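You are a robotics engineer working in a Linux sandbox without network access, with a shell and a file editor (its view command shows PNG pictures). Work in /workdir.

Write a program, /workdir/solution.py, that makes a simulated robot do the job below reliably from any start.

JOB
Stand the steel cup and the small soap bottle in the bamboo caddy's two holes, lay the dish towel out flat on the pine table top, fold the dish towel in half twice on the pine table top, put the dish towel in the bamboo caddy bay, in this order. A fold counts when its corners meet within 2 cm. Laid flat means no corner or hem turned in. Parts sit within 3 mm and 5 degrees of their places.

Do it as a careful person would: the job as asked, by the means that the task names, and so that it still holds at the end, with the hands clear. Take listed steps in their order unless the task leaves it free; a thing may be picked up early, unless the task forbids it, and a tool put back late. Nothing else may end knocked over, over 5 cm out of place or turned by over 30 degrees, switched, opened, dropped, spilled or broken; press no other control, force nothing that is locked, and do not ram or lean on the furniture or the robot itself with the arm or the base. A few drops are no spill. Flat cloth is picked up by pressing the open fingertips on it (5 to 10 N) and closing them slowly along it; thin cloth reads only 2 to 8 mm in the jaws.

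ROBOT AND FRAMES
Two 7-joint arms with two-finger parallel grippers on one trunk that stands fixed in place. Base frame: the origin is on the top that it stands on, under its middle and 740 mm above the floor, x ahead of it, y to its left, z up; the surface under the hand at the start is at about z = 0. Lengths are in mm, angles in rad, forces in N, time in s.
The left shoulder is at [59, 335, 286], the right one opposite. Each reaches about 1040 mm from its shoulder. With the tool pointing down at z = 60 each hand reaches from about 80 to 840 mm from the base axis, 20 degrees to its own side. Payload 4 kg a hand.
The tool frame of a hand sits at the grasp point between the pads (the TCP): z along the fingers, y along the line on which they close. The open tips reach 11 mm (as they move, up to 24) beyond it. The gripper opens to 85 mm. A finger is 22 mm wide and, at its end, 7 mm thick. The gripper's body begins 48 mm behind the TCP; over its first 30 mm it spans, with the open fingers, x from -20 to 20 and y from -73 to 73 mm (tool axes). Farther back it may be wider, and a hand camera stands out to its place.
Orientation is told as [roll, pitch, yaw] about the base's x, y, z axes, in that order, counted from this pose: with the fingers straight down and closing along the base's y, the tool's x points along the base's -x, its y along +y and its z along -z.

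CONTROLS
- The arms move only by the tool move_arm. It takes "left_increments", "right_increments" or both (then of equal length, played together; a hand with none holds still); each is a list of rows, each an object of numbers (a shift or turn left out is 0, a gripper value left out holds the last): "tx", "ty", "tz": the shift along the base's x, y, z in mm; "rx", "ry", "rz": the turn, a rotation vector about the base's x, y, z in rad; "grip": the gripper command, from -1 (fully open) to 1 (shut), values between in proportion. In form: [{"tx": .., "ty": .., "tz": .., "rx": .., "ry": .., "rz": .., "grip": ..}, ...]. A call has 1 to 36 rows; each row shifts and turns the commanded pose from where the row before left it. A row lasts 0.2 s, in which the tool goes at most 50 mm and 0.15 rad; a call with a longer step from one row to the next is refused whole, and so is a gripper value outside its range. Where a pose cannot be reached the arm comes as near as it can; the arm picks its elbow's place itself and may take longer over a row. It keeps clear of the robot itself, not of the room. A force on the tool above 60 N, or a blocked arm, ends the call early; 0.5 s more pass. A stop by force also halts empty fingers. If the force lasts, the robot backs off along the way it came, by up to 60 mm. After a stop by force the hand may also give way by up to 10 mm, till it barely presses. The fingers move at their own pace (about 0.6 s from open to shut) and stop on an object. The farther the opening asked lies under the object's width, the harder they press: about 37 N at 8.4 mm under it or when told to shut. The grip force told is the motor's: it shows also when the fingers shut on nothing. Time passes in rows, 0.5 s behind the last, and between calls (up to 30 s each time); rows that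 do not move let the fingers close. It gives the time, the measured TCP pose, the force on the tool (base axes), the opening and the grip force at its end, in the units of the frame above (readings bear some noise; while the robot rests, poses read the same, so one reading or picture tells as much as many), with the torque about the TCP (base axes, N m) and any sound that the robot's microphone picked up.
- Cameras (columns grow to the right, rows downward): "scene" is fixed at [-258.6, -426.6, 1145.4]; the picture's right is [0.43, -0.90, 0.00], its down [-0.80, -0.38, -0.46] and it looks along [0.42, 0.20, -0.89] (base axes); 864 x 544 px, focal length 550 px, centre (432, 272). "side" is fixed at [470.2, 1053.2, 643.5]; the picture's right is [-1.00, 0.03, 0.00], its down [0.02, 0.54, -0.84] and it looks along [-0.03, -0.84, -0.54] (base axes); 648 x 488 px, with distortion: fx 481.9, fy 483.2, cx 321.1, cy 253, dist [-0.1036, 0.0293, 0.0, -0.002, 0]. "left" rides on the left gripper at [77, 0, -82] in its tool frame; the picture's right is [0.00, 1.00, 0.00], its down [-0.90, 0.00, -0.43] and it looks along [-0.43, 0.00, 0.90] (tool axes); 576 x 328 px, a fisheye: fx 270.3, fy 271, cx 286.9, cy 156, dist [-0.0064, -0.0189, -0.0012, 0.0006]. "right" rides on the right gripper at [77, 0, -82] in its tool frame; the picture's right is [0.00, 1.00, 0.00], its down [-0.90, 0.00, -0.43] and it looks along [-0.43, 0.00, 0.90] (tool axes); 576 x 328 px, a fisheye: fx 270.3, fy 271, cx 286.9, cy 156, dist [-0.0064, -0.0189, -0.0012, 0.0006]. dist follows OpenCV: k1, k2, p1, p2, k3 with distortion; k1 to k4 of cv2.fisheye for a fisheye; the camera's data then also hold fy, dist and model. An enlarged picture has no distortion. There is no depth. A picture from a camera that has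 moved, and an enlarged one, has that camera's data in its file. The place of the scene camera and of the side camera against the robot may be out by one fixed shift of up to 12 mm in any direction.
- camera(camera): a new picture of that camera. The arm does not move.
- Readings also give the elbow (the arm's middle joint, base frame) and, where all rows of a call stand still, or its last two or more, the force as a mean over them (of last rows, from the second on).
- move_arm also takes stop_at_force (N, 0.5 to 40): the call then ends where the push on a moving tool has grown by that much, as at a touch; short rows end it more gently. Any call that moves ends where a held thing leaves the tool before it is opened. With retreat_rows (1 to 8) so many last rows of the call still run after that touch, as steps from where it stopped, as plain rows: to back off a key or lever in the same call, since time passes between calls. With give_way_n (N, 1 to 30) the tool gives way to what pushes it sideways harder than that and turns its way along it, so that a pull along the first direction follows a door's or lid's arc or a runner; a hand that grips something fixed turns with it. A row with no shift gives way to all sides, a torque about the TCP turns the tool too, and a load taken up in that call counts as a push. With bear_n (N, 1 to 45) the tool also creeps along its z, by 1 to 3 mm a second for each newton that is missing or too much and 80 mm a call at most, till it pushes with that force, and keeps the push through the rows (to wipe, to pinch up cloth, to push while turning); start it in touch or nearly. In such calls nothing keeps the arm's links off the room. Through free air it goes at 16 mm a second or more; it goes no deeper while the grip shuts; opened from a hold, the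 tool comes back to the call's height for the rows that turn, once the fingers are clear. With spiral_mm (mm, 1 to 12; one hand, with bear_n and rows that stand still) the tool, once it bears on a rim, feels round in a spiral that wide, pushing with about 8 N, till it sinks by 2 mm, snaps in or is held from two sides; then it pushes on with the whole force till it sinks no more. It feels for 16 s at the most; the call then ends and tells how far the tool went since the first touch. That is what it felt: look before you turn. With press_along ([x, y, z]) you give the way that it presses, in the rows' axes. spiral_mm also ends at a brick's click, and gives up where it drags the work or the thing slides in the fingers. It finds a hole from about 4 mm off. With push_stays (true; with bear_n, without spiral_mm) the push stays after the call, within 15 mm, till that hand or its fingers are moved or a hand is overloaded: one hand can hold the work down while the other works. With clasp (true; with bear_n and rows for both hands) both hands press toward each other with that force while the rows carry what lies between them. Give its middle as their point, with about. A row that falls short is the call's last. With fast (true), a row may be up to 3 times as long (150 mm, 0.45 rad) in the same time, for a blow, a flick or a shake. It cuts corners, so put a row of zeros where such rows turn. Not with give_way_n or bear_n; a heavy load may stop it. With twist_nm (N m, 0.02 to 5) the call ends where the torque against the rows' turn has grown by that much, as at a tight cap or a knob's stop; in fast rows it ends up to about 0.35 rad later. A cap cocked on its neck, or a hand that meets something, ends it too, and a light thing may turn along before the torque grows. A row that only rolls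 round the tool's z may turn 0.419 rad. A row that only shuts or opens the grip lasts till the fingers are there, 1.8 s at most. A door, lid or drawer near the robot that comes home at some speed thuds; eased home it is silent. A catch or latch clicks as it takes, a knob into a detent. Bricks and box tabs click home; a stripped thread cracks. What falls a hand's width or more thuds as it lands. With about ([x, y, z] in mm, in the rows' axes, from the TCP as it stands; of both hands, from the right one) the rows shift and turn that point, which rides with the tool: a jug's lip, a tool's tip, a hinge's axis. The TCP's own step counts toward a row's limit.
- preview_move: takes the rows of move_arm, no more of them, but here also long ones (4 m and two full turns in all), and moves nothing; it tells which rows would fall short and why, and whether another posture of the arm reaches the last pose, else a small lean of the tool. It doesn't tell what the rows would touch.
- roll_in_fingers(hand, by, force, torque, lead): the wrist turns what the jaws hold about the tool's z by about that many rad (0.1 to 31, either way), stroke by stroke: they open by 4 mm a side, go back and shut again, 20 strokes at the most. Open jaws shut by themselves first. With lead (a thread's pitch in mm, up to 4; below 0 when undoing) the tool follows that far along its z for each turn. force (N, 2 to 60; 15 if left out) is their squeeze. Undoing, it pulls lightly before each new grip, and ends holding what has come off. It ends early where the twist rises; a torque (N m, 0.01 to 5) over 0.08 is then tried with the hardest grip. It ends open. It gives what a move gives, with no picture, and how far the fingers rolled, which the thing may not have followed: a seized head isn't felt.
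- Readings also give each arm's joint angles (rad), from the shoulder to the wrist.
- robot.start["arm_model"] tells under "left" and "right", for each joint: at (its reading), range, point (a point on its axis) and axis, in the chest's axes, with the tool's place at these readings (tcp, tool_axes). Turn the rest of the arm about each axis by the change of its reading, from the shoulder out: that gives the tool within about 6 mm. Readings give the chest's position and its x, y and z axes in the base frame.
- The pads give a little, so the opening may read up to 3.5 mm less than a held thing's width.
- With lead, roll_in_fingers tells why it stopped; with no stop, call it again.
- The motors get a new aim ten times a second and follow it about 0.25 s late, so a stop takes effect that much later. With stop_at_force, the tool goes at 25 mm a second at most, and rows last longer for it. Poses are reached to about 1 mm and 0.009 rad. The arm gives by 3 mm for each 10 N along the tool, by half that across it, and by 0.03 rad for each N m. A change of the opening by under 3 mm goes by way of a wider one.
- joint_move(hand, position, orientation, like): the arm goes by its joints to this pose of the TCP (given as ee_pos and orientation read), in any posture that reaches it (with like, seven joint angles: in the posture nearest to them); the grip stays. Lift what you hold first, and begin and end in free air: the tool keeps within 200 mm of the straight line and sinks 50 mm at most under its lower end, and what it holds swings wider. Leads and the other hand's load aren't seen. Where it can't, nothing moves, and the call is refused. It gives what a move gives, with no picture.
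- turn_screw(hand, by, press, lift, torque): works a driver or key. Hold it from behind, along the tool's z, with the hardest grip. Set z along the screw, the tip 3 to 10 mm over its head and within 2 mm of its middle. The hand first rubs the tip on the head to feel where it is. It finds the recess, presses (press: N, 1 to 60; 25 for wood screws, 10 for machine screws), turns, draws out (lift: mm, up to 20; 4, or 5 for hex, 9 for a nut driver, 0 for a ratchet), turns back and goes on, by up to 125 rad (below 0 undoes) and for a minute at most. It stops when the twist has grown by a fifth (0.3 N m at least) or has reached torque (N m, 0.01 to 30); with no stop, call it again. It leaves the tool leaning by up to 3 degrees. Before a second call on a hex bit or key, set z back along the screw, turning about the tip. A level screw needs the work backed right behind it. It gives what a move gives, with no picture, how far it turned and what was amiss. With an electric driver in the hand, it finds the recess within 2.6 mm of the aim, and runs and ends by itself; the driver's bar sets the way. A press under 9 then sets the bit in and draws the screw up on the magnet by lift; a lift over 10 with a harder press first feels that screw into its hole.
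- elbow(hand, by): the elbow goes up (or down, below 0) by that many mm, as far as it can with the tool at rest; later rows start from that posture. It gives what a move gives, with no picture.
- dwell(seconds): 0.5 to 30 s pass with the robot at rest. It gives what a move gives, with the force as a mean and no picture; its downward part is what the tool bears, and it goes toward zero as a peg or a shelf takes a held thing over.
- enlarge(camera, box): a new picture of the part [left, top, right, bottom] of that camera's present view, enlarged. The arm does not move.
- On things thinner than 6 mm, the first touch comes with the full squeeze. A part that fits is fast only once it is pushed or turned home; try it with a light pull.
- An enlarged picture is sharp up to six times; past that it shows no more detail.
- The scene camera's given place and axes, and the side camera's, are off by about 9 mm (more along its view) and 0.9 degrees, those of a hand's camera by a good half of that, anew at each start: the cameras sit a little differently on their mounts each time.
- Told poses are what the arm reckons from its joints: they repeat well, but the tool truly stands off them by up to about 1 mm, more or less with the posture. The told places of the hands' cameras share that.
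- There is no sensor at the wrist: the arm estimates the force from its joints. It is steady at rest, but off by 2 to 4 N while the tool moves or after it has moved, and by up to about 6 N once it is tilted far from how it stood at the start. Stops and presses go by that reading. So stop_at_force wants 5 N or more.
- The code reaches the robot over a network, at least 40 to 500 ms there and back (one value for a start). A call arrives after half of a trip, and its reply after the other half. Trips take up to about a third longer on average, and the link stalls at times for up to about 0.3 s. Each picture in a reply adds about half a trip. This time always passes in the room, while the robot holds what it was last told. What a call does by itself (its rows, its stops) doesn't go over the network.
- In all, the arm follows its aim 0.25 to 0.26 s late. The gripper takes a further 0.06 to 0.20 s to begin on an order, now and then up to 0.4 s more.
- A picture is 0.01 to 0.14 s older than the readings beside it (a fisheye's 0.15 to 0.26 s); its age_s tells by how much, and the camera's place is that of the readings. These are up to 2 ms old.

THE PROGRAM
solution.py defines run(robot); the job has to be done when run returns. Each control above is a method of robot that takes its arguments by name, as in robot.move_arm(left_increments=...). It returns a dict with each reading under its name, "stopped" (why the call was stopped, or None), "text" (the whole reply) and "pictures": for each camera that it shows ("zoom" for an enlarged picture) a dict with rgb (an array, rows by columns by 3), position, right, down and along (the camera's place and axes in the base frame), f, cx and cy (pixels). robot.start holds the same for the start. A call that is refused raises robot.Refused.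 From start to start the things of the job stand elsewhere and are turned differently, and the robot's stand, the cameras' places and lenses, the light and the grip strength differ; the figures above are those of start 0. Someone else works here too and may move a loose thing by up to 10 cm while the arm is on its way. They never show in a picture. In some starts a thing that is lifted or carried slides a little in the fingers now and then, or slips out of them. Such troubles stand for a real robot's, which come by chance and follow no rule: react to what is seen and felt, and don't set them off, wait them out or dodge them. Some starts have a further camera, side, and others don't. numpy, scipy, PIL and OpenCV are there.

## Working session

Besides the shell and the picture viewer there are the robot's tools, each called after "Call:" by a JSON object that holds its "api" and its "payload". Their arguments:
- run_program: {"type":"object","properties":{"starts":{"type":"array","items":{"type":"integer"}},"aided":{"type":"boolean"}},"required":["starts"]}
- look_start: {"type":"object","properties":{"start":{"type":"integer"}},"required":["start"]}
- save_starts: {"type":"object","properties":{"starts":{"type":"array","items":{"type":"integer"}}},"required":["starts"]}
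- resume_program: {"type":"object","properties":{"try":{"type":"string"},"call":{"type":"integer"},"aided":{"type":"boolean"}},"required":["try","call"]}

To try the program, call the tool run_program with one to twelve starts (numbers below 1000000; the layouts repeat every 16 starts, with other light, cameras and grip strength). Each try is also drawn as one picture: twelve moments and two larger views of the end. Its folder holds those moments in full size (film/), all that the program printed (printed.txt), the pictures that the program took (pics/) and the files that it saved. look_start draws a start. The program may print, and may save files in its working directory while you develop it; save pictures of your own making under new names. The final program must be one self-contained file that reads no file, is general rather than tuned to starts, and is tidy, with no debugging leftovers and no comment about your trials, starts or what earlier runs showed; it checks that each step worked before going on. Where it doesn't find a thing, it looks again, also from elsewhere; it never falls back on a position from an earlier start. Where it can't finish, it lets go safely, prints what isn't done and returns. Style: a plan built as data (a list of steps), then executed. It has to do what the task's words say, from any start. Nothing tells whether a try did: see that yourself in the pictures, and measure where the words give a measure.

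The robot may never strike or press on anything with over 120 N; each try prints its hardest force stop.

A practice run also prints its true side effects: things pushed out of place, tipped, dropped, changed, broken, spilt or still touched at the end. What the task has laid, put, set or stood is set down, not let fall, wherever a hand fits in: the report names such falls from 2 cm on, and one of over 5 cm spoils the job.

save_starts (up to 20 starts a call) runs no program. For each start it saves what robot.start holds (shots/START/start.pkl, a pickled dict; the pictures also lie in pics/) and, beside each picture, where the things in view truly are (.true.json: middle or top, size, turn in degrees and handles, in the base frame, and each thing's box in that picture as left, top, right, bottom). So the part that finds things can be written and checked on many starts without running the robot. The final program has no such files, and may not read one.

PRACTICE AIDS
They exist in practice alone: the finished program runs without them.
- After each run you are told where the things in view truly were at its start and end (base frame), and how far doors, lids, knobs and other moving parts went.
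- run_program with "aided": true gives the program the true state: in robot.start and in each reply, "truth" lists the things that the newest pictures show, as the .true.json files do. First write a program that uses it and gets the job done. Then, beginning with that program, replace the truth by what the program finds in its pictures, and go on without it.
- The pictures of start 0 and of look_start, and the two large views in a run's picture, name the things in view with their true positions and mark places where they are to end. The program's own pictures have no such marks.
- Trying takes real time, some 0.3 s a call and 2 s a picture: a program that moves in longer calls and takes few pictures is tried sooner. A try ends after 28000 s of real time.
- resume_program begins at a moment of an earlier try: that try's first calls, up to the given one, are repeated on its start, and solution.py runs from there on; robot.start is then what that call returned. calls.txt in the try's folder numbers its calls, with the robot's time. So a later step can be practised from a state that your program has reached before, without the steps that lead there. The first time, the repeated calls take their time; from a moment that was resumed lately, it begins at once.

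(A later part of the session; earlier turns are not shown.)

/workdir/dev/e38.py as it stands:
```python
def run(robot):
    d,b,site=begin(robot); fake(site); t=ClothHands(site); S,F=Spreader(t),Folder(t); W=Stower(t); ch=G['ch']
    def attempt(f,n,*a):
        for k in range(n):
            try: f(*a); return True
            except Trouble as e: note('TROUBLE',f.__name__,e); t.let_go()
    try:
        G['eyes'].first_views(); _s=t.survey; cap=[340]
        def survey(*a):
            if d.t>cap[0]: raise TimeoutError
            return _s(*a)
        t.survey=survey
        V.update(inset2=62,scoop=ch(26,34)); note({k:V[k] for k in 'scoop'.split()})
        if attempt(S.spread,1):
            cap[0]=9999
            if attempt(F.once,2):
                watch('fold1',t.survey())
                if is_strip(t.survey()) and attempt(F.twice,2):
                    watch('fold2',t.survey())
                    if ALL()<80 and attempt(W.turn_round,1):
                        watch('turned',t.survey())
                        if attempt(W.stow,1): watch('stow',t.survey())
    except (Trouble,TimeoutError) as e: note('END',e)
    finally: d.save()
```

```bash
cd /workdir; wc -l dev/p*.py dev/devlib.py dev/dv.py dev/e29.py dev/e38.py; cat dev/b.sh; cat dev/p0_head.py dev/p1_motion.py
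```

```text
   102 dev/p0_head.py
   411 dev/p1_motion.py
   392 dev/p1_v1.py
   216 dev/p2_view.py
   161 dev/p3_find.py
   184 dev/p4_cloth.py
   157 dev/p4_old.py
   148 dev/p5_eyes.py
   157 dev/p6_vessel.py
   287 dev/p7_old.py
   412 dev/p7_towel.py
   459 dev/p7_v2.py
   559 dev/p7_v3.py
   382 dev/p7_v4.py
   386 dev/p7_v5.py
   408 dev/p7_v6.py
   421 dev/p7_v7.py
   427 dev/p7_v8.py
   207 dev/p8_fold.py
   188 dev/p8_v1.py
   187 dev/p8_v2.py
   262 dev/p8_v3.py
   203 dev/p8_v4.py
   168 dev/p8_v5.py
   152 dev/p8_v6.py
   185 dev/p8_v7.py
    30 dev/devlib.py
    24 dev/dv.py
    33 dev/e29.py
    24 dev/e38.py
  7332 total
#!/bin/bash
cd /workdir; dev/mk.sh p0_head p1_motion p2_view p3_find p4_cloth p5_eyes p6_vessel p7_towel p8_fold devlib dv "$@"
"""Stow the cup and the soap bottle in the caddy, then spread, fold and stow the dish towel.

Lengths are in mm and angles in rad, in the robot's base frame.
"""
from dataclasses import dataclass, field
from itertools import combinations, product

import cv2
import numpy as np
from scipy import ndimage
from scipy.optimize import least_squares, minimize
from scipy.spatial.transform import Rotation

HANDS = ("left", "right")
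SIDES = {"left": 1.0, "right": -1.0}
UP, AHEAD, LEFT = np.array([0.0, 0.0, 1.0]), np.array([1.0, 0.0]), np.array([0.0, 1.0])


class Trouble(Exception):
    """A step did not work out."""


# ---------------------------------------------------------------- geometry

def unit(v):
    v = np.asarray(v, float)
    return v / np.maximum(np.linalg.norm(v, axis=-1, keepdims=True), 1e-9)


def dist(a, b):
    return float(np.linalg.norm(np.subtract(a, b)))


def at(xy, z):
    return np.array([xy[0], xy[1], z], float)


def bearing(v):
    return float(np.arctan2(v[1], v[0]))


def toward(angle):
    return np.array([np.cos(angle), np.sin(angle)])


def across(v):
    return np.array([-v[1], v[0]], float)


def wrap(angle):
    return (angle + np.pi) % (2 * np.pi) - np.pi


def turn(rotvec):
    return Rotation.from_rotvec(rotvec).as_matrix()


def turn_between(a, b):
    return Rotation.from_matrix(b @ np.swapaxes(a, -1, -2)).as_rotvec()


def grip_frame(heading, lean=0.0):
    """Fingers down, the camera's side at `heading`, the fingertips swung to that side by `lean`."""
    return turn(UP * heading) @ np.diag([1.0, -1.0, -1.0]) @ turn([0.0, lean, 0.0])


def tipped(frame, direction, angle):
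    """The frame with its fingertips swung by `angle` toward a level direction."""
    return turn(at(across(unit(direction)), 0) * -angle) @ frame


@dataclass
class Pose:
    p: np.ndarray
    R: np.ndarray
    gap: float = None

    def shifted(self, by, gap=None):
        return Pose(self.p + np.asarray(by, float), self.R, gap)

    def at_height(self, z, gap=None):
        return Pose(at(self.p, z), self.R, gap)


def steps_between(a, b, stride, swing):
    spin = np.linalg.norm(turn_between(a.R, b.R))
    return max(1, int(np.ceil(dist(a.p, b.p) / stride)), int(np.ceil(spin / swing)))


def blend(a, b, count):
    spin = turn_between(a.R, b.R)
    return [Pose(a.p + (b.p - a.p) * k / count, turn(spin * k / count) @ a.R, b.gap)
            for k in range(1, count + 1)]


def densify(path, stride=45.0, swing=0.2):
    dense = [path[0]]
    for a, b in zip(path, path[1:]):
        dense += blend(a, b, steps_between(a, b, stride, swing))
    return dense


# ---------------------------------------------------------------- the arms and the room

FULL_GAP = 85.0
MOST_TWIST = 1.9
ARM_BALLS, CAREFUL_ROWS = 8, 7
STILL = {"tx": 0.0}
JOINT_MARGINS = np.array([0.25, 0.25, 0.25, 0.04, 0.25, 0.2, 0.25])
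HAND_BALLS = np.array([
    [0, 0, -68, 36], [0, 0, -110, 42], [0, 0, -160, 48], [0, 0, -215, 48], [0, 0, -265, 48],
    [77, 0, -86, 22], [45, 0, -115, 22], [55, 25, -165, 26], [55, -25, -165, 26],
    [0, -14, -40, 17], [0, 14, -40, 17], [0, -4, 6, 11], [0, 4, 6, 11]], float)
NO_LOAD = HAND_BALLS[0]
FINGER_SIDES = np.r_[np.zeros(len(HAND_BALLS) - 3), -1, 1, -1, 1]
MAST_BALLS = np.array([[-0.27 * max(z - 130, 0), 0, z, 45] for z in range(40, 760, 70)]
                      + [[-113, 0, 830, 75]], float)


class Chain:
    """The kinematics of one arm, for many postures at once."""

    def __init__(self, model, chest):
        self.zero = np.array(model["at"])
        self.low, self.high = np.array(model["range"]).T
        self.points = np.array(model["point"]) + chest
        self.axes = unit(model["axis"])
        self.skew = np.cross(np.eye(3), self.axes[:, None, :])
        self.tcp = np.array(model["tcp"]) + chest
        self.tool = Rotation.from_matrix(np.array(model["tool_axes"]).T).as_matrix()
        self.load = NO_LOAD

    def forward(self, q):
        change = (q - self.zero)[..., None, None]
        local = np.eye(3) + np.sin(change) * self.skew + (1 - np.cos(change)) * (self.skew @ self.skew)
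        R, shift = np.tile(np.eye(3), (len(q), 1, 1)), np.zeros((len(q), 3))
        points, axes = np.empty((2, len(q), 7, 3))
        for j, point in enumerate(self.points):
            points[:, j], axes[:, j] = R @ point + shift, R @ self.axes[j]
            R = R @ local[:, j]
            shift = points[:, j] - R @ point
        return points, axes, R @ self.tcp + shift, R @ self.tool

    def solve(self, q, pose, rounds):
        """Least-norm steps toward a pose, as the arm takes them; gives postures and misses in mm."""
        for k in range(rounds + 1):
            points, axes, tcp, R = self.forward(q)
            error = np.hstack([(pose.p - tcp) / 1000, turn_between(R, pose.R)])
            if k == rounds:
                break
            J = np.concatenate([np.cross(axes, tcp[:, None] - points) / 1000, axes], axis=2)
            gram = np.swapaxes(J, 1, 2) @ J + 2e-4 * np.eye(6)
            step = (J @ np.linalg.solve(gram, error[..., None]))[..., 0]
            q = q + step / np.maximum(1, np.abs(step).max(axis=1, keepdims=True) / 0.5)
        return q, np.linalg.norm(error * [1000, 1000, 1000, 200, 200, 200], axis=1)

    def postures(self, pose):
        """Postures that reach a pose, with the elbow swung from one side over the top to the other."""
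        shoulder, wrist = self.points[1], pose.p - dist(self.tcp, self.points[5]) * pose.R[:, 2]
        upper, fore = dist(self.points[3], shoulder), dist(self.points[5], self.points[3])
        line, span = unit(wrist - shoulder), dist(wrist, shoulder)
        along, top = (upper ** 2 - fore ** 2 + span ** 2) / (2 * span), unit(UP - line[2] * line)
        around = toward(np.linspace(-1.4, 1.4, 29)).T @ [top, np.cross(line, top)]
        elbows = shoulder + along * line + np.sqrt(max(upper ** 2 - along ** 2, 1)) * around
        q = np.tile([0, 0.6, 0, 1.5, 0, 1.0, 0], (len(elbows), 1))
        for j in range(7):
            points, axes, _, R = self.forward(q)
            have, want = ((points[:, 3] - shoulder, elbows - shoulder), (points[:, 5] - points[:, 3], wrist - points[:, 3]),
                          (R[..., 2], pose.R[:, 2]), (R[..., 0], pose.R[:, 0]))[j // 2]
            have, want = np.cross(axes[:, j], have), np.cross(axes[:, j], want)
            q[:, j] += np.arctan2((np.cross(have, want) * axes[:, j]).sum(axis=1), (have * want).sum(axis=1))
        q, miss = self.solve(q, pose, 4)
        q = wrap(np.r_[q[miss < 1], q[miss < 1] * [1, -1, 1, 1, 1, 1, 1] + [np.pi, 0, np.pi, 0, 0, 0, 0]])
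        return q[(self.slack(q) > 0) & (np.abs(q[:, 2]) < MOST_TWIST)]

    def slack(self, q):
        """How far the joints stay from where the arm begins to dodge their ends."""
        return (np.minimum(q - self.low, self.high - q) - JOINT_MARGINS).min(axis=1)

    def follow(self, q, poses):
        """The postures that the arm passes along poses (poses, postures, joints), and its worst misses."""
        trail, miss = [], 0
        for pose in poses:
            q, off = self.solve(q, pose, 2)
            trail.append(q)
            miss = np.maximum(miss, off)
        return np.array(trail), miss

    def balls(self, q, gap):
        """Balls that cover the arm and its load: middles (postures, balls, 3) and radii; the last four are the fingers."""
        points, _, tcp, R = self.forward(q)
        shoulder, elbow, wrist = points[:, 1], points[:, 3], points[:, 5]
        links = [shoulder + (elbow - shoulder) * k for k in (0.4, 0.6, 0.8, 1.0)]
        links += [elbow + (wrist - elbow) * k for k in (0.25, 0.5, 0.75, 1.0)]
        parts = np.r_[[self.load], HAND_BALLS]
        hand = parts[:, :3] + np.reshape(gap, (-1, 1, 1)) / 2 * FINGER_SIDES[:, None] * [0, 1, 0]
        middles = np.concatenate([np.stack(links, 1), tcp[:, None] + hand @ np.swapaxes(R, 1, 2)], axis=1)
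        return middles, np.r_[52, 52, 54, 58, 52, 48, 48, 54, parts[:, 3]]


@dataclass
class Room:
    """The two walls at the table, the wall cabinet with its lamp over it, and what stands on it."""
    back: float
    right: float
    things: dict = field(default_factory=dict)

    CABINET_DEPTH, CABINET_HEIGHT = 402.0, 676.0
    LAMP_FROM_WALL, LAMP_HALF, LAMP_HEIGHT = 360.0, 25.0, 660.0
    DOOR_FROM_CORNER, DOOR_FRAME = 630.0, 30.0

    def clearance(self, middles, radii, but=None):
        x, y, z = np.moveaxis(middles, -1, 0)
        under, before = self.CABINET_HEIGHT - z, self.back - self.CABINET_DEPTH - x
        beside, behind = y - self.right - self.DOOR_FRAME, x - self.back + self.DOOR_FROM_CORNER
        lamp = outside(self.LAMP_HEIGHT - z, np.abs(self.back - self.LAMP_FROM_WALL - x) - self.LAMP_HALF)
        gaps = [self.back - x, y - self.right, outside(under, before), outside(beside, behind), lamp]
        for middle, axis, half, rounding, top in (self.things[name] for name in self.things if name != but):
            off = middles[..., :2] - middle
            level = outside(np.abs(off @ axis) - half[0], np.abs(off @ across(axis)) - half[1]) - rounding
            gaps.append(outside(level, z - top))
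        free = np.min(gaps, axis=0) - radii
        free[:, :-4] = np.minimum(free[:, :-4], z[:, :-4] - radii[:-4])
        return free.min(axis=1)

    def put(self, name, middle, top, half=(0, 0), axis=(1, 0), rounding=0.0):
        self.things[name] = (np.array(middle[:2], float), np.array(axis, float), half, rounding, top)


def outside(a, b):
    """The signed distance from a corner whose faces lie at the signed distances a and b."""
    return np.hypot(np.maximum(a, 0), np.maximum(b, 0)) + np.minimum(np.maximum(a, b), 0)


def ball_gap(middles, radii, others, other_radii):
    apart = np.linalg.norm(middles[..., :, None, :] - others[..., None, :, :], axis=-1)
    return (apart - radii[:, None] - other_radii).min(axis=(-1, -2))


class Body:
    """Moves the two arms and keeps them clear of the room."""

    def __init__(self, robot):
        self.robot, self.state, self.room, self.target = robot, robot.start, None, None
        chest = np.array(robot.start["chest position"])
        self.chains = {hand: Chain(robot.start["arm_model"][hand], chest) for hand in HANDS}
        self.random = np.random.default_rng(0)

    def pose(self, hand):
        R = Rotation.from_euler("xyz", self.state[hand + "_orientation"]).as_matrix() @ np.diag([-1.0, 1, -1])
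        return Pose(np.array(self.state[hand + "_ee_pos"], float), R)

    def joints(self, hand):
        return np.array([self.state[hand + "_joint angles"]], float)

    def gap(self, hand):
        return self.state[hand + "_finger_gap"]

    def force(self, hand):
        return np.array(self.state[hand + "_wrist_force"], float)

    def call(self, control, **arguments):
        try:
            self.state = getattr(self.robot, control)(**arguments)
        except self.robot.Refused as refusal:
            raise Trouble(f"{control} was refused: {refusal}") from refusal
        return self.state["stopped"]

    def balls(self, hand):
        return self.chains[hand].balls(self.joints(hand), self.gap(hand))

    def clearance(self, hand, q, gap=None, alone=False):
        """How far an arm keeps from the room, the mast and, unless `alone`, the other arm and the thing it is after."""
        middles, radii = self.chains[hand].balls(q, self.gap(hand) if gap is None else gap)
        free = np.minimum(self.room.clearance(middles, radii, self.target if alone else None),
                          ball_gap(middles, radii, MAST_BALLS[:, :3], MAST_BALLS[:, 3]) - 10)
        if not alone:
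            free = np.minimum(free, ball_gap(middles, radii, *self.balls(other_hand(hand))) - 10)
        return free

    def gaps(self, hand, poses):
        gaps = [self.gap(hand)]
        for pose in poses:
            gaps.append(gaps[-1] if pose.gap is None else pose.gap)
        return np.array(gaps[1:], float)

    def rate(self, hand, q, path, later=()):
        """The merit of each posture for a path, and for poses to come `later`, when the other arm has moved.

        Below zero it will not do.
        """
        chain, poses = self.chains[hand], densify([*path, *later])
        trail, miss = chain.follow(q, poses)
        flat, gaps = trail.reshape(-1, 7), np.repeat(self.gaps(hand, poses), len(q))
        now = len(densify(path)) * len(q)
        free = self.clearance(hand, flat[:now], gaps[:now])
        if later:
            free = np.r_[free, self.clearance(hand, flat[now:], gaps[now:], alone=True)]
        points, _, tcp, _ = chain.forward(flat)
        own_side = SIDES[hand] * points[:, 3, 1] - np.minimum(SIDES[hand] * tcp[:, 1] - 120, 190)
        merit = np.min([free, own_side, 600 * chain.slack(flat)], axis=0).reshape(trail.shape[:2]).min(axis=0)
        return np.minimum(np.minimum(merit, 150 - 50 * miss), 40.0)

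    def best_posture(self, hand, path, later=()):
        q = self.chains[hand].postures(path[0])
        if not len(q):
            return -1000.0, None
        merit = self.rate(hand, q, path, later)
        best = np.argmax(merit - 2 * np.abs(q[:, 2]) - 2 * np.abs(q - self.joints(hand)).sum(axis=1))
        return float(merit[best]), q[best]

    def choose(self, hand, plans, enough=20.0):
        """Of plans (path, later poses, ...), the first that leaves enough room, or else the roomiest."""
        best = (0.0, None)
        for plan in plans:
            merit = self.best_posture(hand, *plan[:2])[0]
            if merit > best[0]:
                best = (merit, plan)
            if merit >= enough:
                break
        return best[1]

    def go_to_any(self, hand, poses):
        """Go to one of these poses, if possible to one of the first few by a straight move; False if to none."""
        poses = list(poses)
        for pose in poses[:32]:
            if self.can_glide(hand, [pose], (), 12.0):
                self.move({hand: [pose]}, rest=2)
                return True
        plan = self.choose(hand, (([pose], ()) for pose in poses))
        if plan:
            self.reach(hand, *plan)
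        return plan is not None

    def reach(self, hand, path, later=()):
        """Go through free air to the start of a path, in a posture that suits all of it."""
        merit, goal = self.best_posture(hand, path, later)
        if merit < 0:
            raise Trouble(f"the {hand} hand has no room at {np.round(path[0].p)}")
        if not self.can_glide(hand, path, later, min(merit, 20.0) - 3):
            self.swing(hand, goal)
        self.move({hand: path[:1]}, rest=2)

    def can_glide(self, hand, path, later, merit):
        """Whether a straight move of the tool is clear and leaves a posture that suits the path."""
        here, q = self.pose(hand), self.joints(hand)
        if np.linalg.norm(turn_between(here.R, path[0].R)) > 2.6:
            return False
        if self.rate(hand, q, [here, path[0]])[0] < max(min(merit, self.clearance(hand, q)[0] - 3), 0):
            return False
        q = self.chains[hand].follow(q, densify([here, path[0]]))[0][-1]
        return self.rate(hand, q, path, later)[0] >= max(merit, 0) and abs(q[0, 2]) < MOST_TWIST

    def swing(self, hand, goal):
        """Go by the joints to a posture; where the robot declines a way, try another."""
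        for attempt in range(6):
            try:
                for q in self.route(hand, self.joints(hand)[0], goal, detour=attempt > 0):
                    _, _, tcp, R = self.chains[hand].forward(q[None])
                    angles = Rotation.from_matrix(R[0] @ np.diag([-1.0, 1, -1])).as_euler("xyz")
                    stopped = self.call("joint_move", hand=hand, position=tcp[0].tolist(),
                                        orientation=angles.tolist(), like=q.tolist())
                    if stopped or np.abs(self.joints(hand) - q).max() > 0.35:
                        raise Trouble(f"the {hand} arm left its way: {stopped}")
                return
            except Trouble:
                if attempt == 5:
                    raise

    def route(self, hand, start, goal, detour):
        """Postures to pass on a clear way between two postures, the goal included."""
        chain, ends = self.chains[hand], np.array([start, goal])
        at_ends, lowest = self.clearance(hand, ends) - 3, min(*chain.forward(ends)[2][:, 2], 90.0) - 5

        def clear(a, b, margin, steps=12):
            trail = np.linspace(*np.broadcast_arrays(a, b), steps, axis=1).reshape(-1, 7)
            needed = np.minimum((at_ends + 12 * np.linalg.norm(trail[:, None] - ends, axis=-1)).min(axis=1), margin)
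            good = (self.clearance(hand, trail) >= needed) & (chain.forward(trail)[2][:, 2] >= lowest)
            return good.reshape(-1, steps).all(axis=1)

        if not detour and clear(ends[:1], ends[1:], 15, 24)[0]:
            return self.hops(chain, start, goal)
        for spread, count, margin in ((0.25, 100, 15), (0.5, 300, 15), (0.3, 300, 5), (0.7, 800, 5), (0.5, 800, 0)):
            vias = start + (goal - start) * self.random.random((count, 1)) + spread * self.random.normal(size=(count, 7))
            vias = np.clip(vias, chain.low + JOINT_MARGINS, chain.high - JOINT_MARGINS)
            vias = vias[clear(vias, vias, margin, 1)]
            firsts, lasts = (vias[clear(end, vias, margin)] for end in ends)
            ways = np.array([(start, a, b, goal) for a, b in product(firsts[:100], lasts[:100])]).reshape(-1, 4, 7)
            legs = np.linalg.norm(np.diff(ways, axis=1), axis=-1)
            ways = ways[np.argsort((legs + (legs > 0)).sum(axis=1))[:300]]
            for way in ways[clear(ways[:, 1], ways[:, 2], margin)]:
                if clear(way[:-1], way[1:], margin - 3, 30).all():
                    return [q for a, b in zip(way, way[1:]) if dist(a, b) for q in self.hops(chain, a, b)]
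        raise Trouble(f"the {hand} arm finds no clear way")

    @staticmethod
    def hops(chain, a, b):
        """Cuts a straight way of the joints into hops over which the tool strays little."""
        for count in range(1, 9):
            tcp = chain.forward(np.linspace(a, b, 2 * count + 1))[2]
            if np.linalg.norm(tcp[1::2] - (tcp[:-1:2] + tcp[2::2]) / 2, axis=1).max() < 45:
                break
        return list(np.linspace(a, b, count + 1)[1:])

    def lay_out(self, paths, stride=45.0, swing=0.14):
        """The poses of both hands, row by row, from where they stand."""
        poses = {hand: [self.pose(hand)] for hand in paths}
        for goals in zip(*paths.values()):
            count = max(steps_between(poses[hand][-1], goal, stride, swing) for hand, goal in zip(paths, goals))
            for hand, goal in zip(paths, goals):
                poses[hand] += blend(poses[hand][-1], goal, count)
        return poses

    def snag(self, hand, poses, leeway=5.0):
        """Why a hand cannot go along these poses, if there is a reason."""
        trail, miss = self.chains[hand].follow(self.joints(hand), poses)
        free = self.clearance(hand, trail[:, 0], self.gaps(hand, poses), alone=True)
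        if miss[0] > 8:
            return f"the {hand} hand would fall short"
        if free.min() < min(free[0], 0) - leeway:
            return f"the {hand} arm would touch something near {np.round(poses[np.argmin(free)].p)}"
        return None

    def objection(self, poses):
        """Why the hands should not go along these poses, if there is a reason."""
        balls = {hand: self.balls(hand) for hand in HANDS}
        for hand, way in poses.items():
            snag = self.snag(hand, way)
            if snag:
                return snag
            trail = self.chains[hand].follow(self.joints(hand), way)[0]
            balls[hand] = self.chains[hand].balls(trail[:, 0], self.gaps(hand, way))
        apart = ball_gap(*balls["left"], *balls["right"])
        return "the arms would meet" if apart.min() < min(apart[0], 8) - 4 else None

    def try_moves(self, ways, count=None, **options):
        """Leads each hand along the first `count` poses of the first of its ways that is clear; False if one has none."""
        paths = {hand: next((path for path in ways[hand] if not self.snag(hand, densify([self.pose(hand), *path]), 1.0)), None)
                 for hand in ways}
        if not all(paths.values()) or self.objection(self.lay_out(paths)):
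            return False
        self.move({hand: path[:count] for hand, path in paths.items()}, **options)
        return True

    def move_somehow(self, choices, count=None, **options):
        """Makes the first of these moves that can be made."""
        if not any(self.try_moves(ways, count, **options) for ways in choices):
            raise Trouble("the arms have no room to go on")

    def move(self, paths, stride=45.0, swing=0.14, rest=0, **options):
        """Lead one hand or both through poses; with options, tells why the move was stopped, if it was.

        Where an elbow has little room, the way is checked anew every few rows from where the arm has put it.
        """
        poses = self.lay_out(paths, stride, swing)
        while True:
            objection = self.objection(poses)
            if objection:
                raise Trouble(objection)
            count = len(next(iter(poses.values()))) - 1
            last = bool(options) or count <= CAREFUL_ROWS + 2 or not any(map(self.cramped, poses.items()))
            count = count if last else CAREFUL_ROWS
            stopped = self.play({hand: [row_between(a, b) for a, b in zip(way[:count], way[1:])] + [STILL] * rest * last
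                                 for hand, way in poses.items()}, **options)
            if options:
                return stopped
            if stopped:
                raise Trouble(stopped)
            for hand, way in poses.items():
                if dist(self.pose(hand).p, way[count].p) > 12:
                    raise Trouble(f"the {hand} hand fell short of {np.round(way[count].p)}")
            if last:
                return None
            poses = {hand: way[count:] for hand, way in poses.items()}

    def cramped(self, way):
        """Whether an arm's elbow comes near to the room, or its wrist so straight that the elbow's way is in doubt."""
        hand, poses = way
        trail = self.chains[hand].follow(self.joints(hand), poses)[0][:, 0]
        middles, radii = self.chains[hand].balls(trail, FULL_GAP)
        free = self.room.clearance(middles[:, :ARM_BALLS], radii[:ARM_BALLS])
        return (free < np.where(np.abs(trail[:, 5]).min() < 0.5, 70, 18)).any()

    def play(self, rows, **options):
        for first in range(0, len(next(iter(rows.values()))), 36):
            chunk = {hand + "_increments": r[first:first + 36] for hand, r in rows.items()}
            stopped = self.call("move_arm", **chunk, **options)
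            if stopped:
                return stopped
        return None

    def set_gap(self, hands, gap):
        self.play({hand: [{"grip": grip_for(gap)}] for hand in hands})


def row_between(a, b):
    row = dict(zip(("tx", "ty", "tz", "rx", "ry", "rz"), np.r_[b.p - a.p, turn_between(a.R, b.R)].tolist()))
    return row if b.gap is None else {**row, "grip": grip_for(b.gap)}


def tip_reach(gap):
    """How far the fingertips reach beyond the TCP."""
    return 11 + 13.5 * np.sqrt(1 - np.clip(gap / FULL_GAP, 0, 1) ** 2)


def grip_for(gap):
    return float(np.clip(1 - 2 * gap / FULL_GAP, -1, 1))


def other_hand(hand):
    return HANDS[1 - HANDS.index(hand)]
```

```bash
cd /workdir; cat dev/p7_towel.py
```

```text
# ---------------------------------------------------------------- holding cloth

CORNER_INSET, RISE, LAYER = 38.0, 70.0, 2.0
SWEEP_GAP, SWEEP_LENGTH = 48.0, 62.0


def tips_at(xy, z, R, gap=0.0):
    """The pose that has the fingertips over a point, with their lowest edge at the height z."""
    tilt = 8 * abs(R[2, 0]) + (gap / 2 + 5) * abs(R[2, 1])
    return Pose(at(xy, z + tilt) - tip_reach(gap) * R[:, 2], R, gap)


def levelled(R):
    """The upright frame nearest to this one."""
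    axis = np.cross(R[:, 2], -UP)
    return turn(unit(axis) * np.arccos(np.clip(-R[2, 2], -1, 1))) @ R


def with_rise(poses):
    return [*poses, poses[-1].shifted(RISE * UP, FULL_GAP)]


def drawn_out(pose, gap):
    out = pose.shifted(-45 * pose.R[:, 2], gap)
    return [out, out.shifted(35 * UP, FULL_GAP)]


def sweeping(xy, way, z, R, lean):
    """Poses in which the hinder one of the open fingers strokes a turned-back hem out along `way`."""
    return [tips_at(xy, z, R, SWEEP_GAP), tips_at(xy + way, z, tipped(R, way, lean), SWEEP_GAP)]


@dataclass(frozen=True)
class Bite:
    """How far inside an edge the inner finger comes down, and how wide the fingers stand.

    The outer finger stands lower by `step`; the hand follows it by the share `follow` of its closing.
    """
    depth: float
    gap: float
    step: float = 0.0
    follow: float = 0.0


HEM_BITE, TOP_BITE = Bite(42, 48), Bite(52, 44)


@dataclass
class Pinch:
    """A hold across an edge or a line of the cloth."""
    hand: str
    edge: np.ndarray
    inward: np.ndarray
    heading: float
    lean: float
    bite: Bite

    def middle(self, gap=0.0):
        bite = self.bite
        return self.edge + (bite.depth - bite.gap / 2 + bite.follow * (bite.gap - gap) / 2) * self.inward

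    def closing(self, gap, z=0.0):
        R = tipped(grip_frame(self.heading, self.lean), self.inward, self.bite.step / (max(gap, 14) + 7))
        return tips_at(self.middle(gap), z, R, gap)

    def approach(self):
        down = self.closing(self.bite.gap)
        return [down.shifted(-95 * down.R[:, 2], FULL_GAP), down.shifted(18 * UP, down.gap), down]

    def turned(self, inward):
        """The upright frame in which the held cloth runs from the fingers in this direction."""
        return grip_frame(self.heading + wrap(bearing(inward) - bearing(self.inward)))


SQUARE = ((0, 0), (0, 0.25), (0, -0.25), (0, 0.5), (0, -0.5))
ASKEW = ((0.35, 0.3), (-0.35, 0.3), (0.35, -0.3), (-0.35, -0.3), (0.35, 0.55), (-0.35, 0.55))


def pinches(hand, edge, inward, bite, stances=SQUARE + ASKEW):
    """The ways of pinching an edge at a point, the squarest first."""
    for skew, lean in stances:
        angle = bearing(inward) + skew
        for heading in sorted(wrap(angle + np.array([-0.5, 0.5]) * np.pi), key=lambda h: abs(h - 0.3 * SIDES[hand])):
            yield Pinch(hand, edge, toward(angle), heading, lean, bite)


class ClothHands:
    """Looks at the towel, pinches it and lets it go."""

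    def __init__(self, site):
        self.site, self.body, self.eyes = site, site.body, site.eyes
        self.spot, self.cloth, self.seen_from = None, None, None
        self.in_doubt = dict.fromkeys(HANDS, False)

    @property
    def home(self):
        """The middle of the near hem of the towel where it is laid out."""
        beside_caddy = self.site.caddy.place(CADDY_HALF * [[1, 1], [1, -1], [-1, 1], [-1, -1]])[:, 1].max()
        return np.array([min(self.body.room.back - TOWEL_WIDTH - 80, 320.0), max(beside_caddy + TOWEL_LENGTH / 2 + 60, 0.0)])

    def park(self, hand, farther=0.0):
        """Takes a hand out of the way, to its own side."""
        body, here, middle = self.body, self.body.pose(hand), self.home[1] + SIDES[hand] * farther
        if SIDES[hand] * (here.p[1] - middle) > 290 and here.p[2] > 150:
            return
        headings = sorted(HEADINGS, key=lambda h: abs(wrap(h - bearing(here.R[:, 0]))))
        if not body.go_to_any(hand, (Pose(np.array([x, middle + SIDES[hand] * y, 180.0]),
                                          tipped(grip_frame(heading), AHEAD, 0.2), FULL_GAP)
                                     for heading, y, x in product(headings, (310, 360), (460, 400, 520)))):
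            raise Trouble(f"the {hand} hand finds no place to wait")

    def rough_spots(self):
        """Places at which to look for the towel, the likeliest first."""
        room = self.body.room
        if self.spot is not None:
            yield self.spot
        cloth = Cloth([View(self.body.robot.camera(camera="scene")["pictures"]["scene"])], room)
        if cloth.area > 1500:
            yield cloth.middle()
        for behind, beside in product((280, 480), (950, 650, 350)):
            yield np.array([room.back - behind, room.right + beside])

    def survey(self, height=410.0):
        """Looks at the towel from above, from more places if it does not show whole, unless it was just looked at."""
        if self.seen_from is self.body.state:
            return self.cloth
        for spot in self.rough_spots():
            hand, views = "left" if spot[1] > self.home[1] - 170 else "right", []
            self.park(other_hand(hand))
            for _ in range(4):
                views.append(self.eyes.look(hand, spot, height))
                cloth = Cloth(views, self.body.room)
                hidden = cloth.cut_off() if cloth.area > 3000 else []
                if len(hidden) < 4:
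                    break
                spot = hidden[np.argmax(np.linalg.norm(hidden - spot, axis=1))]
                spot = spot + 90 * unit(cloth.middle() - spot)
            if cloth.area > 3000:
                self.spot, self.cloth, self.seen_from = cloth.middle(), cloth, self.body.state
                return cloth
        raise Trouble("the towel is not in sight")

    def holds(self, hand):
        return 0.6 < self.body.gap(hand) < 25

    def check_holds(self, hands):
        if not all(self.holds(hand) for hand in hands):
            raise Trouble("the towel is not in the fingers")

    def tips(self, hand):
        here = self.body.pose(hand)
        return here.p + tip_reach(self.body.gap(hand)) * here.R[:, 2]

    def plan(self, hand, ways):
        """Of the ways (pinch, poses after it, ...), the first with room for the arm; None if there is none."""
        plan = self.body.choose(hand, ((way[0].approach(), with_rise(way[1]), way) for way in ways), enough=12)
        return plan and plan[2]

    def touch(self, hand, down):
        """Lowers the fingertips onto the table or the cloth."""
        self.body.move({hand: [down.shifted(18 * UP, down.gap)]}, stride=30)
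        if not self.body.move({hand: [down.shifted(-8 * UP)]}, stride=5, stop_at_force=6):
            raise Trouble("the fingertips met no table")

    def set_on(self, pinch, later, stripes=False, doubting=True):
        """Sets the open fingers on the place of a pinch after a close look at it; gives how far off it lay."""
        body, hand = self.body, pinch.hand
        body.reach(hand, pinch.approach(), with_rise(later))
        shift = self.cloth.shift_to(Cloth([self.eyes.picture(hand)], body.room), pinch.edge, stripes=stripes)
        note("take", hand, pinch.edge.round(), round(pinch.heading, 1), pinch.lean, shift)  # dev
        self.in_doubt[hand] = doubting and shift is None and not self.in_doubt[hand]
        if self.in_doubt[hand]:
            raise Trouble("the towel seems to have moved")
        shift = np.zeros(2) if shift is None else shift
        pinch.edge = pinch.edge + shift
        self.touch(hand, pinch.approach()[-1])
        return shift

    def close(self, *held):
        """Closes the fingers slowly while they bear on the cloth, and lifts them a little."""
        rows = {}
        for pinch in held:
            poses = [pinch.closing(gap) for gap in np.linspace(pinch.bite.gap, 0, 10)]
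            rows[pinch.hand] = [STILL] + [{**row_between(a, b), "tz": 0.0} for a, b in zip(poses, poses[1:])]
        self.body.play(rows, bear_n=7, press_along=[0, 0, -1])
        self.body.play({hand: [{"tz": 6.0}, {"tz": 6.0}, STILL] for hand in rows})
        note("gap", [self.body.gap(hand) for hand in rows])  # dev
        self.check_holds(rows)

    def open(self, hands, gap):
        self.body.play({hand: [{"grip": grip_for(step)} for step in np.linspace(0, gap, 5)[1:]] for hand in hands})

    def release(self, hands, sweepers=(), way=None, z=3.5):
        """Opens the fingers and rises; the hands among `sweepers` first stroke the held edge out."""
        body, places = self.body, {hand: self.tips(hand)[:2] for hand in hands}
        self.open(hands, SWEEP_GAP)
        if sweepers:
            watch("opened", hands[0])  # dev
            body.move_somehow([{hand: [with_rise(sweeping(places[hand], way, z, body.pose(hand).R, lean))
                                       for lean in (0.45, 0.3, 0.15, 0.0)] for hand in sweepers}], 2, stride=8)
        self.rise(hands)

    def draw_out(self, hands, gap):
        """Opens the fingers a little and draws them off the cloth along their length."""
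        self.open(hands, gap)
        self.body.move({hand: drawn_out(self.body.pose(hand), gap) for hand in hands}, stride=10)

    def rise(self, hands):
        body = self.body
        body.move({hand: [body.pose(hand).shifted(35 * UP), body.pose(hand).shifted(RISE * UP, FULL_GAP)]
                   for hand in hands}, stride=25)

    def let_go(self):
        """Sets down whatever the hands still hold, and lifts them clear."""
        body = self.body
        holding = [hand for hand in HANDS if self.holds(hand)]
        if any(self.tips(hand)[2] > 30 for hand in holding):
            def lowered(hand, ahead):
                xy, R = self.tips(hand)[:2], body.pose(hand).R
                if ahead:
                    xy = self.home + [ahead, xy[1] - self.home[1] if len(holding) > 1 else SIDES[hand] * 150]
                return [[tips_at(xy, 8, frame)] for frame in (levelled(R), R)]

            body.move_somehow(({hand: lowered(hand, ahead) for hand in holding} for ahead in (80, 170, 0)), stride=25)
        for hand in sorted(HANDS, key=lambda hand: -body.pose(hand).p[2]):
            here = body.pose(hand)
            if body.gap(hand) < FULL_GAP - 5 or here.p[2] < 80:
                tops = [here.at_height(max(here.p[2], z)).shifted(at(aside * unit(self.home + [140, 0] - here.p[:2]), 0))
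                        for aside, z in product((0, 60), (110, 170))]
                body.move_somehow([{hand: [[Pose(here.p, here.R, gap)] * 3 + [top, Pose(top.p, top.R, FULL_GAP)]
                                           for gap, top in product((max(body.gap(hand), 45), 15), tops)]}])


# ---------------------------------------------------------------- spreading the towel

HANG_HEIGHT, HALF_HEM, PULL = TOWEL_WIDTH + 15, TOWEL_LENGTH / 2 - CORNER_INSET, 400.0
MOST_ROUNDS, FUSSY_LAYS = 24, 2


def hem_point(cloth, corner):
    """The point of the long hem at which a corner is held."""
    line = corner.p + CORNER_INSET * corner.long + np.arange(-30, 75, 1.5)[:, None] * corner.short
    return line[np.argmax(cloth.grid.read(cloth.cover, line) > 0.5)]


def turns_over(hand, corner):
    """Whether the towel is turned over when this hand lays it out by this corner."""
    return SIDES[hand] * (across(corner.long) @ corner.short) < 0


def flaw(cloth):
    """How far the towel is from lying flat; below 1 no corner or hem is turned in."""
    sides = cloth.sides()
    corners = [*sides[0], *sides[1]]
    return max((1 - cloth.share) / 0.03,
               (TOWEL_WIDTH - min(dist(a.p, b.p) for a, b in zip(*sides))) / 10,
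               (TOWEL_LENGTH - min(dist(a.p, b.p) for a, b in sides)) / 14,
               max(corner.blunt for corner in corners) / 8,
               (0.85 - min(corner.score for corner in corners)) / 0.3)


class Spreader:
    """Lays the towel out flat."""

    def __init__(self, hands):
        self.hands, self.body, self.flips = hands, hands.body, 0

    def lies_flat(self):
        """Whether the towel lies flat at its place; after many lays a corner with a set crease is let pass."""
        cloth = self.hands.survey()
        in_place = dist(cloth.middle(), self.hands.home + [TOWEL_WIDTH / 2, 0]) < 60 and abs(cloth.box()[3][0]) < 0.22
        return in_place and flaw(cloth) < V["fuss"] + 0.8 * np.clip(self.flips - FUSSY_LAYS + 1, 0, 3)

    def spread(self):
        """Lays the towel out by the ends of a hem, again and again; where that gets no further, pulls at it."""
        hands, laid, best, vain, self.flips = self.hands, False, 0.0, 0, 0
        for _ in range(MOST_ROUNDS):
            cloth = hands.survey()
            watch("spread", cloth)  # dev
            if self.lies_flat():
                return
            vain = vain + 1 if cloth.share < min(best + 0.04, 0.92) else 0
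            best = max(best, cloth.share)
            if cloth.share < 0.32 or vain > (cloth.share > 0.6):
                hems, best = [], 0.0
            elif cloth.share > 0.8:
                hems = cloth.sides()[::-1 if laid else 1]
                self.flips += laid
            else:
                hems = [ends for _, ends in sorted(cloth.hems(), key=self.liking)[:-4:-1]]
            bite = TOP_BITE if hems and is_strip(cloth) and self.body.random.random() < 0.8 else HEM_BITE
            try:
                laid = False
                laid = any(self.lay(ends, bite) for ends in (cloth.sides() if bite is TOP_BITE else hems))
                if not laid:
                    self.pull(cloth)
            except Trouble as trouble:
                note("TROUBLE", trouble)  # dev
                best -= 0.05
                hands.let_go()
        raise Trouble("the towel does not lie flat")

    def liking(self, hem):
        """The merit of a hem for laying the towel out; some chance in it keeps a vain try from being repeated."""
        merit, ends = hem
        return merit - 0.4 * sum(turns_over(*pair) for pair in zip(HANDS, ends)) + 0.5 * self.body.random.random()

    def pull(self, cloth):
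        """Draws a tip at the side of a heap across the table, which opens the heap."""
        hands, middle, home, outline = self.hands, cloth.middle(), self.hands.home, cloth.outline()
        chance = self.body.random
        side = "right" if middle[1] > home[1] + 60 else "left"
        way = unit(home + [160, 380 if side == "left" else -200] - middle)
        goal = middle + min(PULL, (middle[1] - home[1] + 200) / abs(way[1]) if side == "right" else np.inf) * way
        length = unit(np.subtract(*max(combinations(outline[::12], 2), key=lambda ends: dist(*ends))))
        aside = unit(2 * np.copysign(1, across(length) @ way) * across(length) + way)
        tips = sorted(cloth.tips(), key=lambda tip: 40 * chance.random() - tip.p @ aside - 60 * tip.score)
        holds = [(hem_point(cloth, tip), tip.short) for tip in tips if (tip.p - middle) @ aside > 15]
        holds.insert(min(len(holds), chance.integers(3)), (outline[np.argmax(outline @ aside)], -aside))
        holds.append((outline[np.argmax(outline @ way)], -way))
        bite = Bite(chance.uniform(42, 52), 54)

        def plans(hand, hold):
            for pinch in pinches(hand, *hold, bite):
                frame = pinch.turned(pinch.inward - way)
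                yield pinch, [pinch.closing(0, 40), tips_at((pinch.middle() + goal) / 2, 90, frame),
                              tips_at(goal - 40 * way, 40, frame), tips_at(goal, 8, frame)]

        for hold, hand in product(holds, (side, other_hand(side))):
            hands.park(other_hand(hand), 170 * (side == "right"))
            plan = hands.plan(hand, plans(hand, hold))
            if plan:
                break
        else:
            raise Trouble("no side of the towel is in reach")
        note("pull", hand, goal.round())  # dev
        hands.set_on(*plan, doubting=False)
        hands.close(plan[0])
        self.body.move({hand: plan[1]}, stride=25)
        hands.release([hand])
        hands.spot = goal - 200 * way

    def laying(self, hand, heading, half, leans):
        """Poses that hang the towel before the wall, draw it toward the robot onto the table and sweep its hem out."""
        end, y = self.hands.home + [HEM_BITE.depth, SIDES[hand] * half]
        far, (high, low, last) = min(end + TOWEL_WIDTH + 60, self.body.room.back - 32), leans
        marks = ((far - 30, HANG_HEIGHT + 10, high), (far, HANG_HEIGHT - 20, high), (end + 50, 25, low + 0.2), (end, 8, low))
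        poses = [tips_at((x, y), z, tipped(grip_frame(heading), AHEAD, angle)) for x, z, angle in marks]
        return poses + sweeping(np.array([end, y]), -SWEEP_LENGTH * AHEAD, 3.5, poses[-1].R, last)

    def layings(self, hand, heading, half):
        for low, last, high in product((0.0, -0.15, -0.3, -0.45), (0.0, 0.2), (1.05, 0.85, 1.2)):
            yield with_rise(self.laying(hand, heading, half, (high, low, last)))

    def plan_hang(self, hand, corner, half, over, bite):
        """A pinch at a corner, the poses after it and the heading at which to hold the hem; None if out of reach."""
        def plans():
            for pinch in pinches(hand, hem_point(self.hands.cloth, corner), corner.short, bite):
                heading = -SIDES[hand] * np.pi / 2 * np.sign(toward(pinch.heading) @ corner.long)
                lifted = tips_at(over + [0, SIDES[hand] * half], HANG_HEIGHT, tipped(grip_frame(heading), AHEAD, 0.9))
                for leans in ((1.05, 0.0, 0.0), (1.05, -0.15, 0.2)):
                    yield pinch, [pinch.closing(0, 50), lifted, *self.laying(hand, heading, HALF_HEM, leans)], heading

        return self.hands.plan(hand, plans())

    def pinch_hem(self, ends, half, bite):
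        """Pinches two tips; gives each hand's plan, or None if the tips are out of reach."""
        hands, cloth = self.hands, self.hands.cloth
        hands.park("left")
        at_wall = np.array([self.body.room.back - 70, hands.home[1]])
        trailing = np.minimum(2 * cloth.middle() - (ends[0].p + ends[1].p) / 2, [at_wall[0], np.inf])
        for share in (0.9, 0.6, 0.3, 0.0):
            over = at_wall + share * (trailing - at_wall)
            plans = {hand: self.plan_hang(hand, corner, half, over, bite) for hand, corner in zip(HANDS, ends)}
            if all(plans.values()):
                break
        else:
            return None
        hands.set_on(*plans["left"][:2])
        plans["right"] = self.plan_hang("right", ends[1], half, over, bite)
        if not plans["right"]:
            hands.rise(["left"])
            return None
        hands.set_on(*plans["right"][:2])
        hands.close(*(plan[0] for plan in plans.values()))
        return plans

    def lay(self, ends, bite):
        """Lifts the towel by two tips, draws the hem between them taut and lays it out; False if they are out of reach."""
        hands, body = self.hands, self.body
        points = [hem_point(hands.cloth, corner) for corner in ends]
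        half = min(dist(*points) / 2, HALF_HEM) - 12
        plans = points[0][1] - points[1][1] > 120 and self.pinch_hem(ends, half, bite)
        if not plans:
            return False
        note("lay", [hand for hand, corner in zip(HANDS, ends) if turns_over(hand, corner)], bite.depth)  # dev
        for lifts in (2, 1):
            ways = {hand: [[*plan[1][:lifts], *way] for way in self.layings(hand, plan[2], half)] for hand, plan in plans.items()}
            if body.try_moves(ways, lifts + 1, stride=30):
                break
        else:
            raise Trouble("the arms have no room to lift the towel")
        body.move({hand: [body.pose(hand).shifted([0, SIDES[hand] * (HALF_HEM + 22 - half), 0])] for hand in HANDS},
                  stride=4, stop_at_force=5.5)
        hands.check_holds(HANDS)
        half = (hands.tips("left")[1] - hands.tips("right")[1]) / 2 - 3
        note("taut", round(2 * half + 6))  # dev
        body.move_somehow([{hand: (way[1:] for way in self.layings(hand, plan[2], half)) for hand, plan in plans.items()}],
                          3, stride=20)
        hands.release(HANDS, [hand for hand, corner in zip(HANDS, ends) if turns_over(hand, corner)], -SWEEP_LENGTH * AHEAD)
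        hands.spot = hands.home + [TOWEL_WIDTH / 2, 0]
        return True
```

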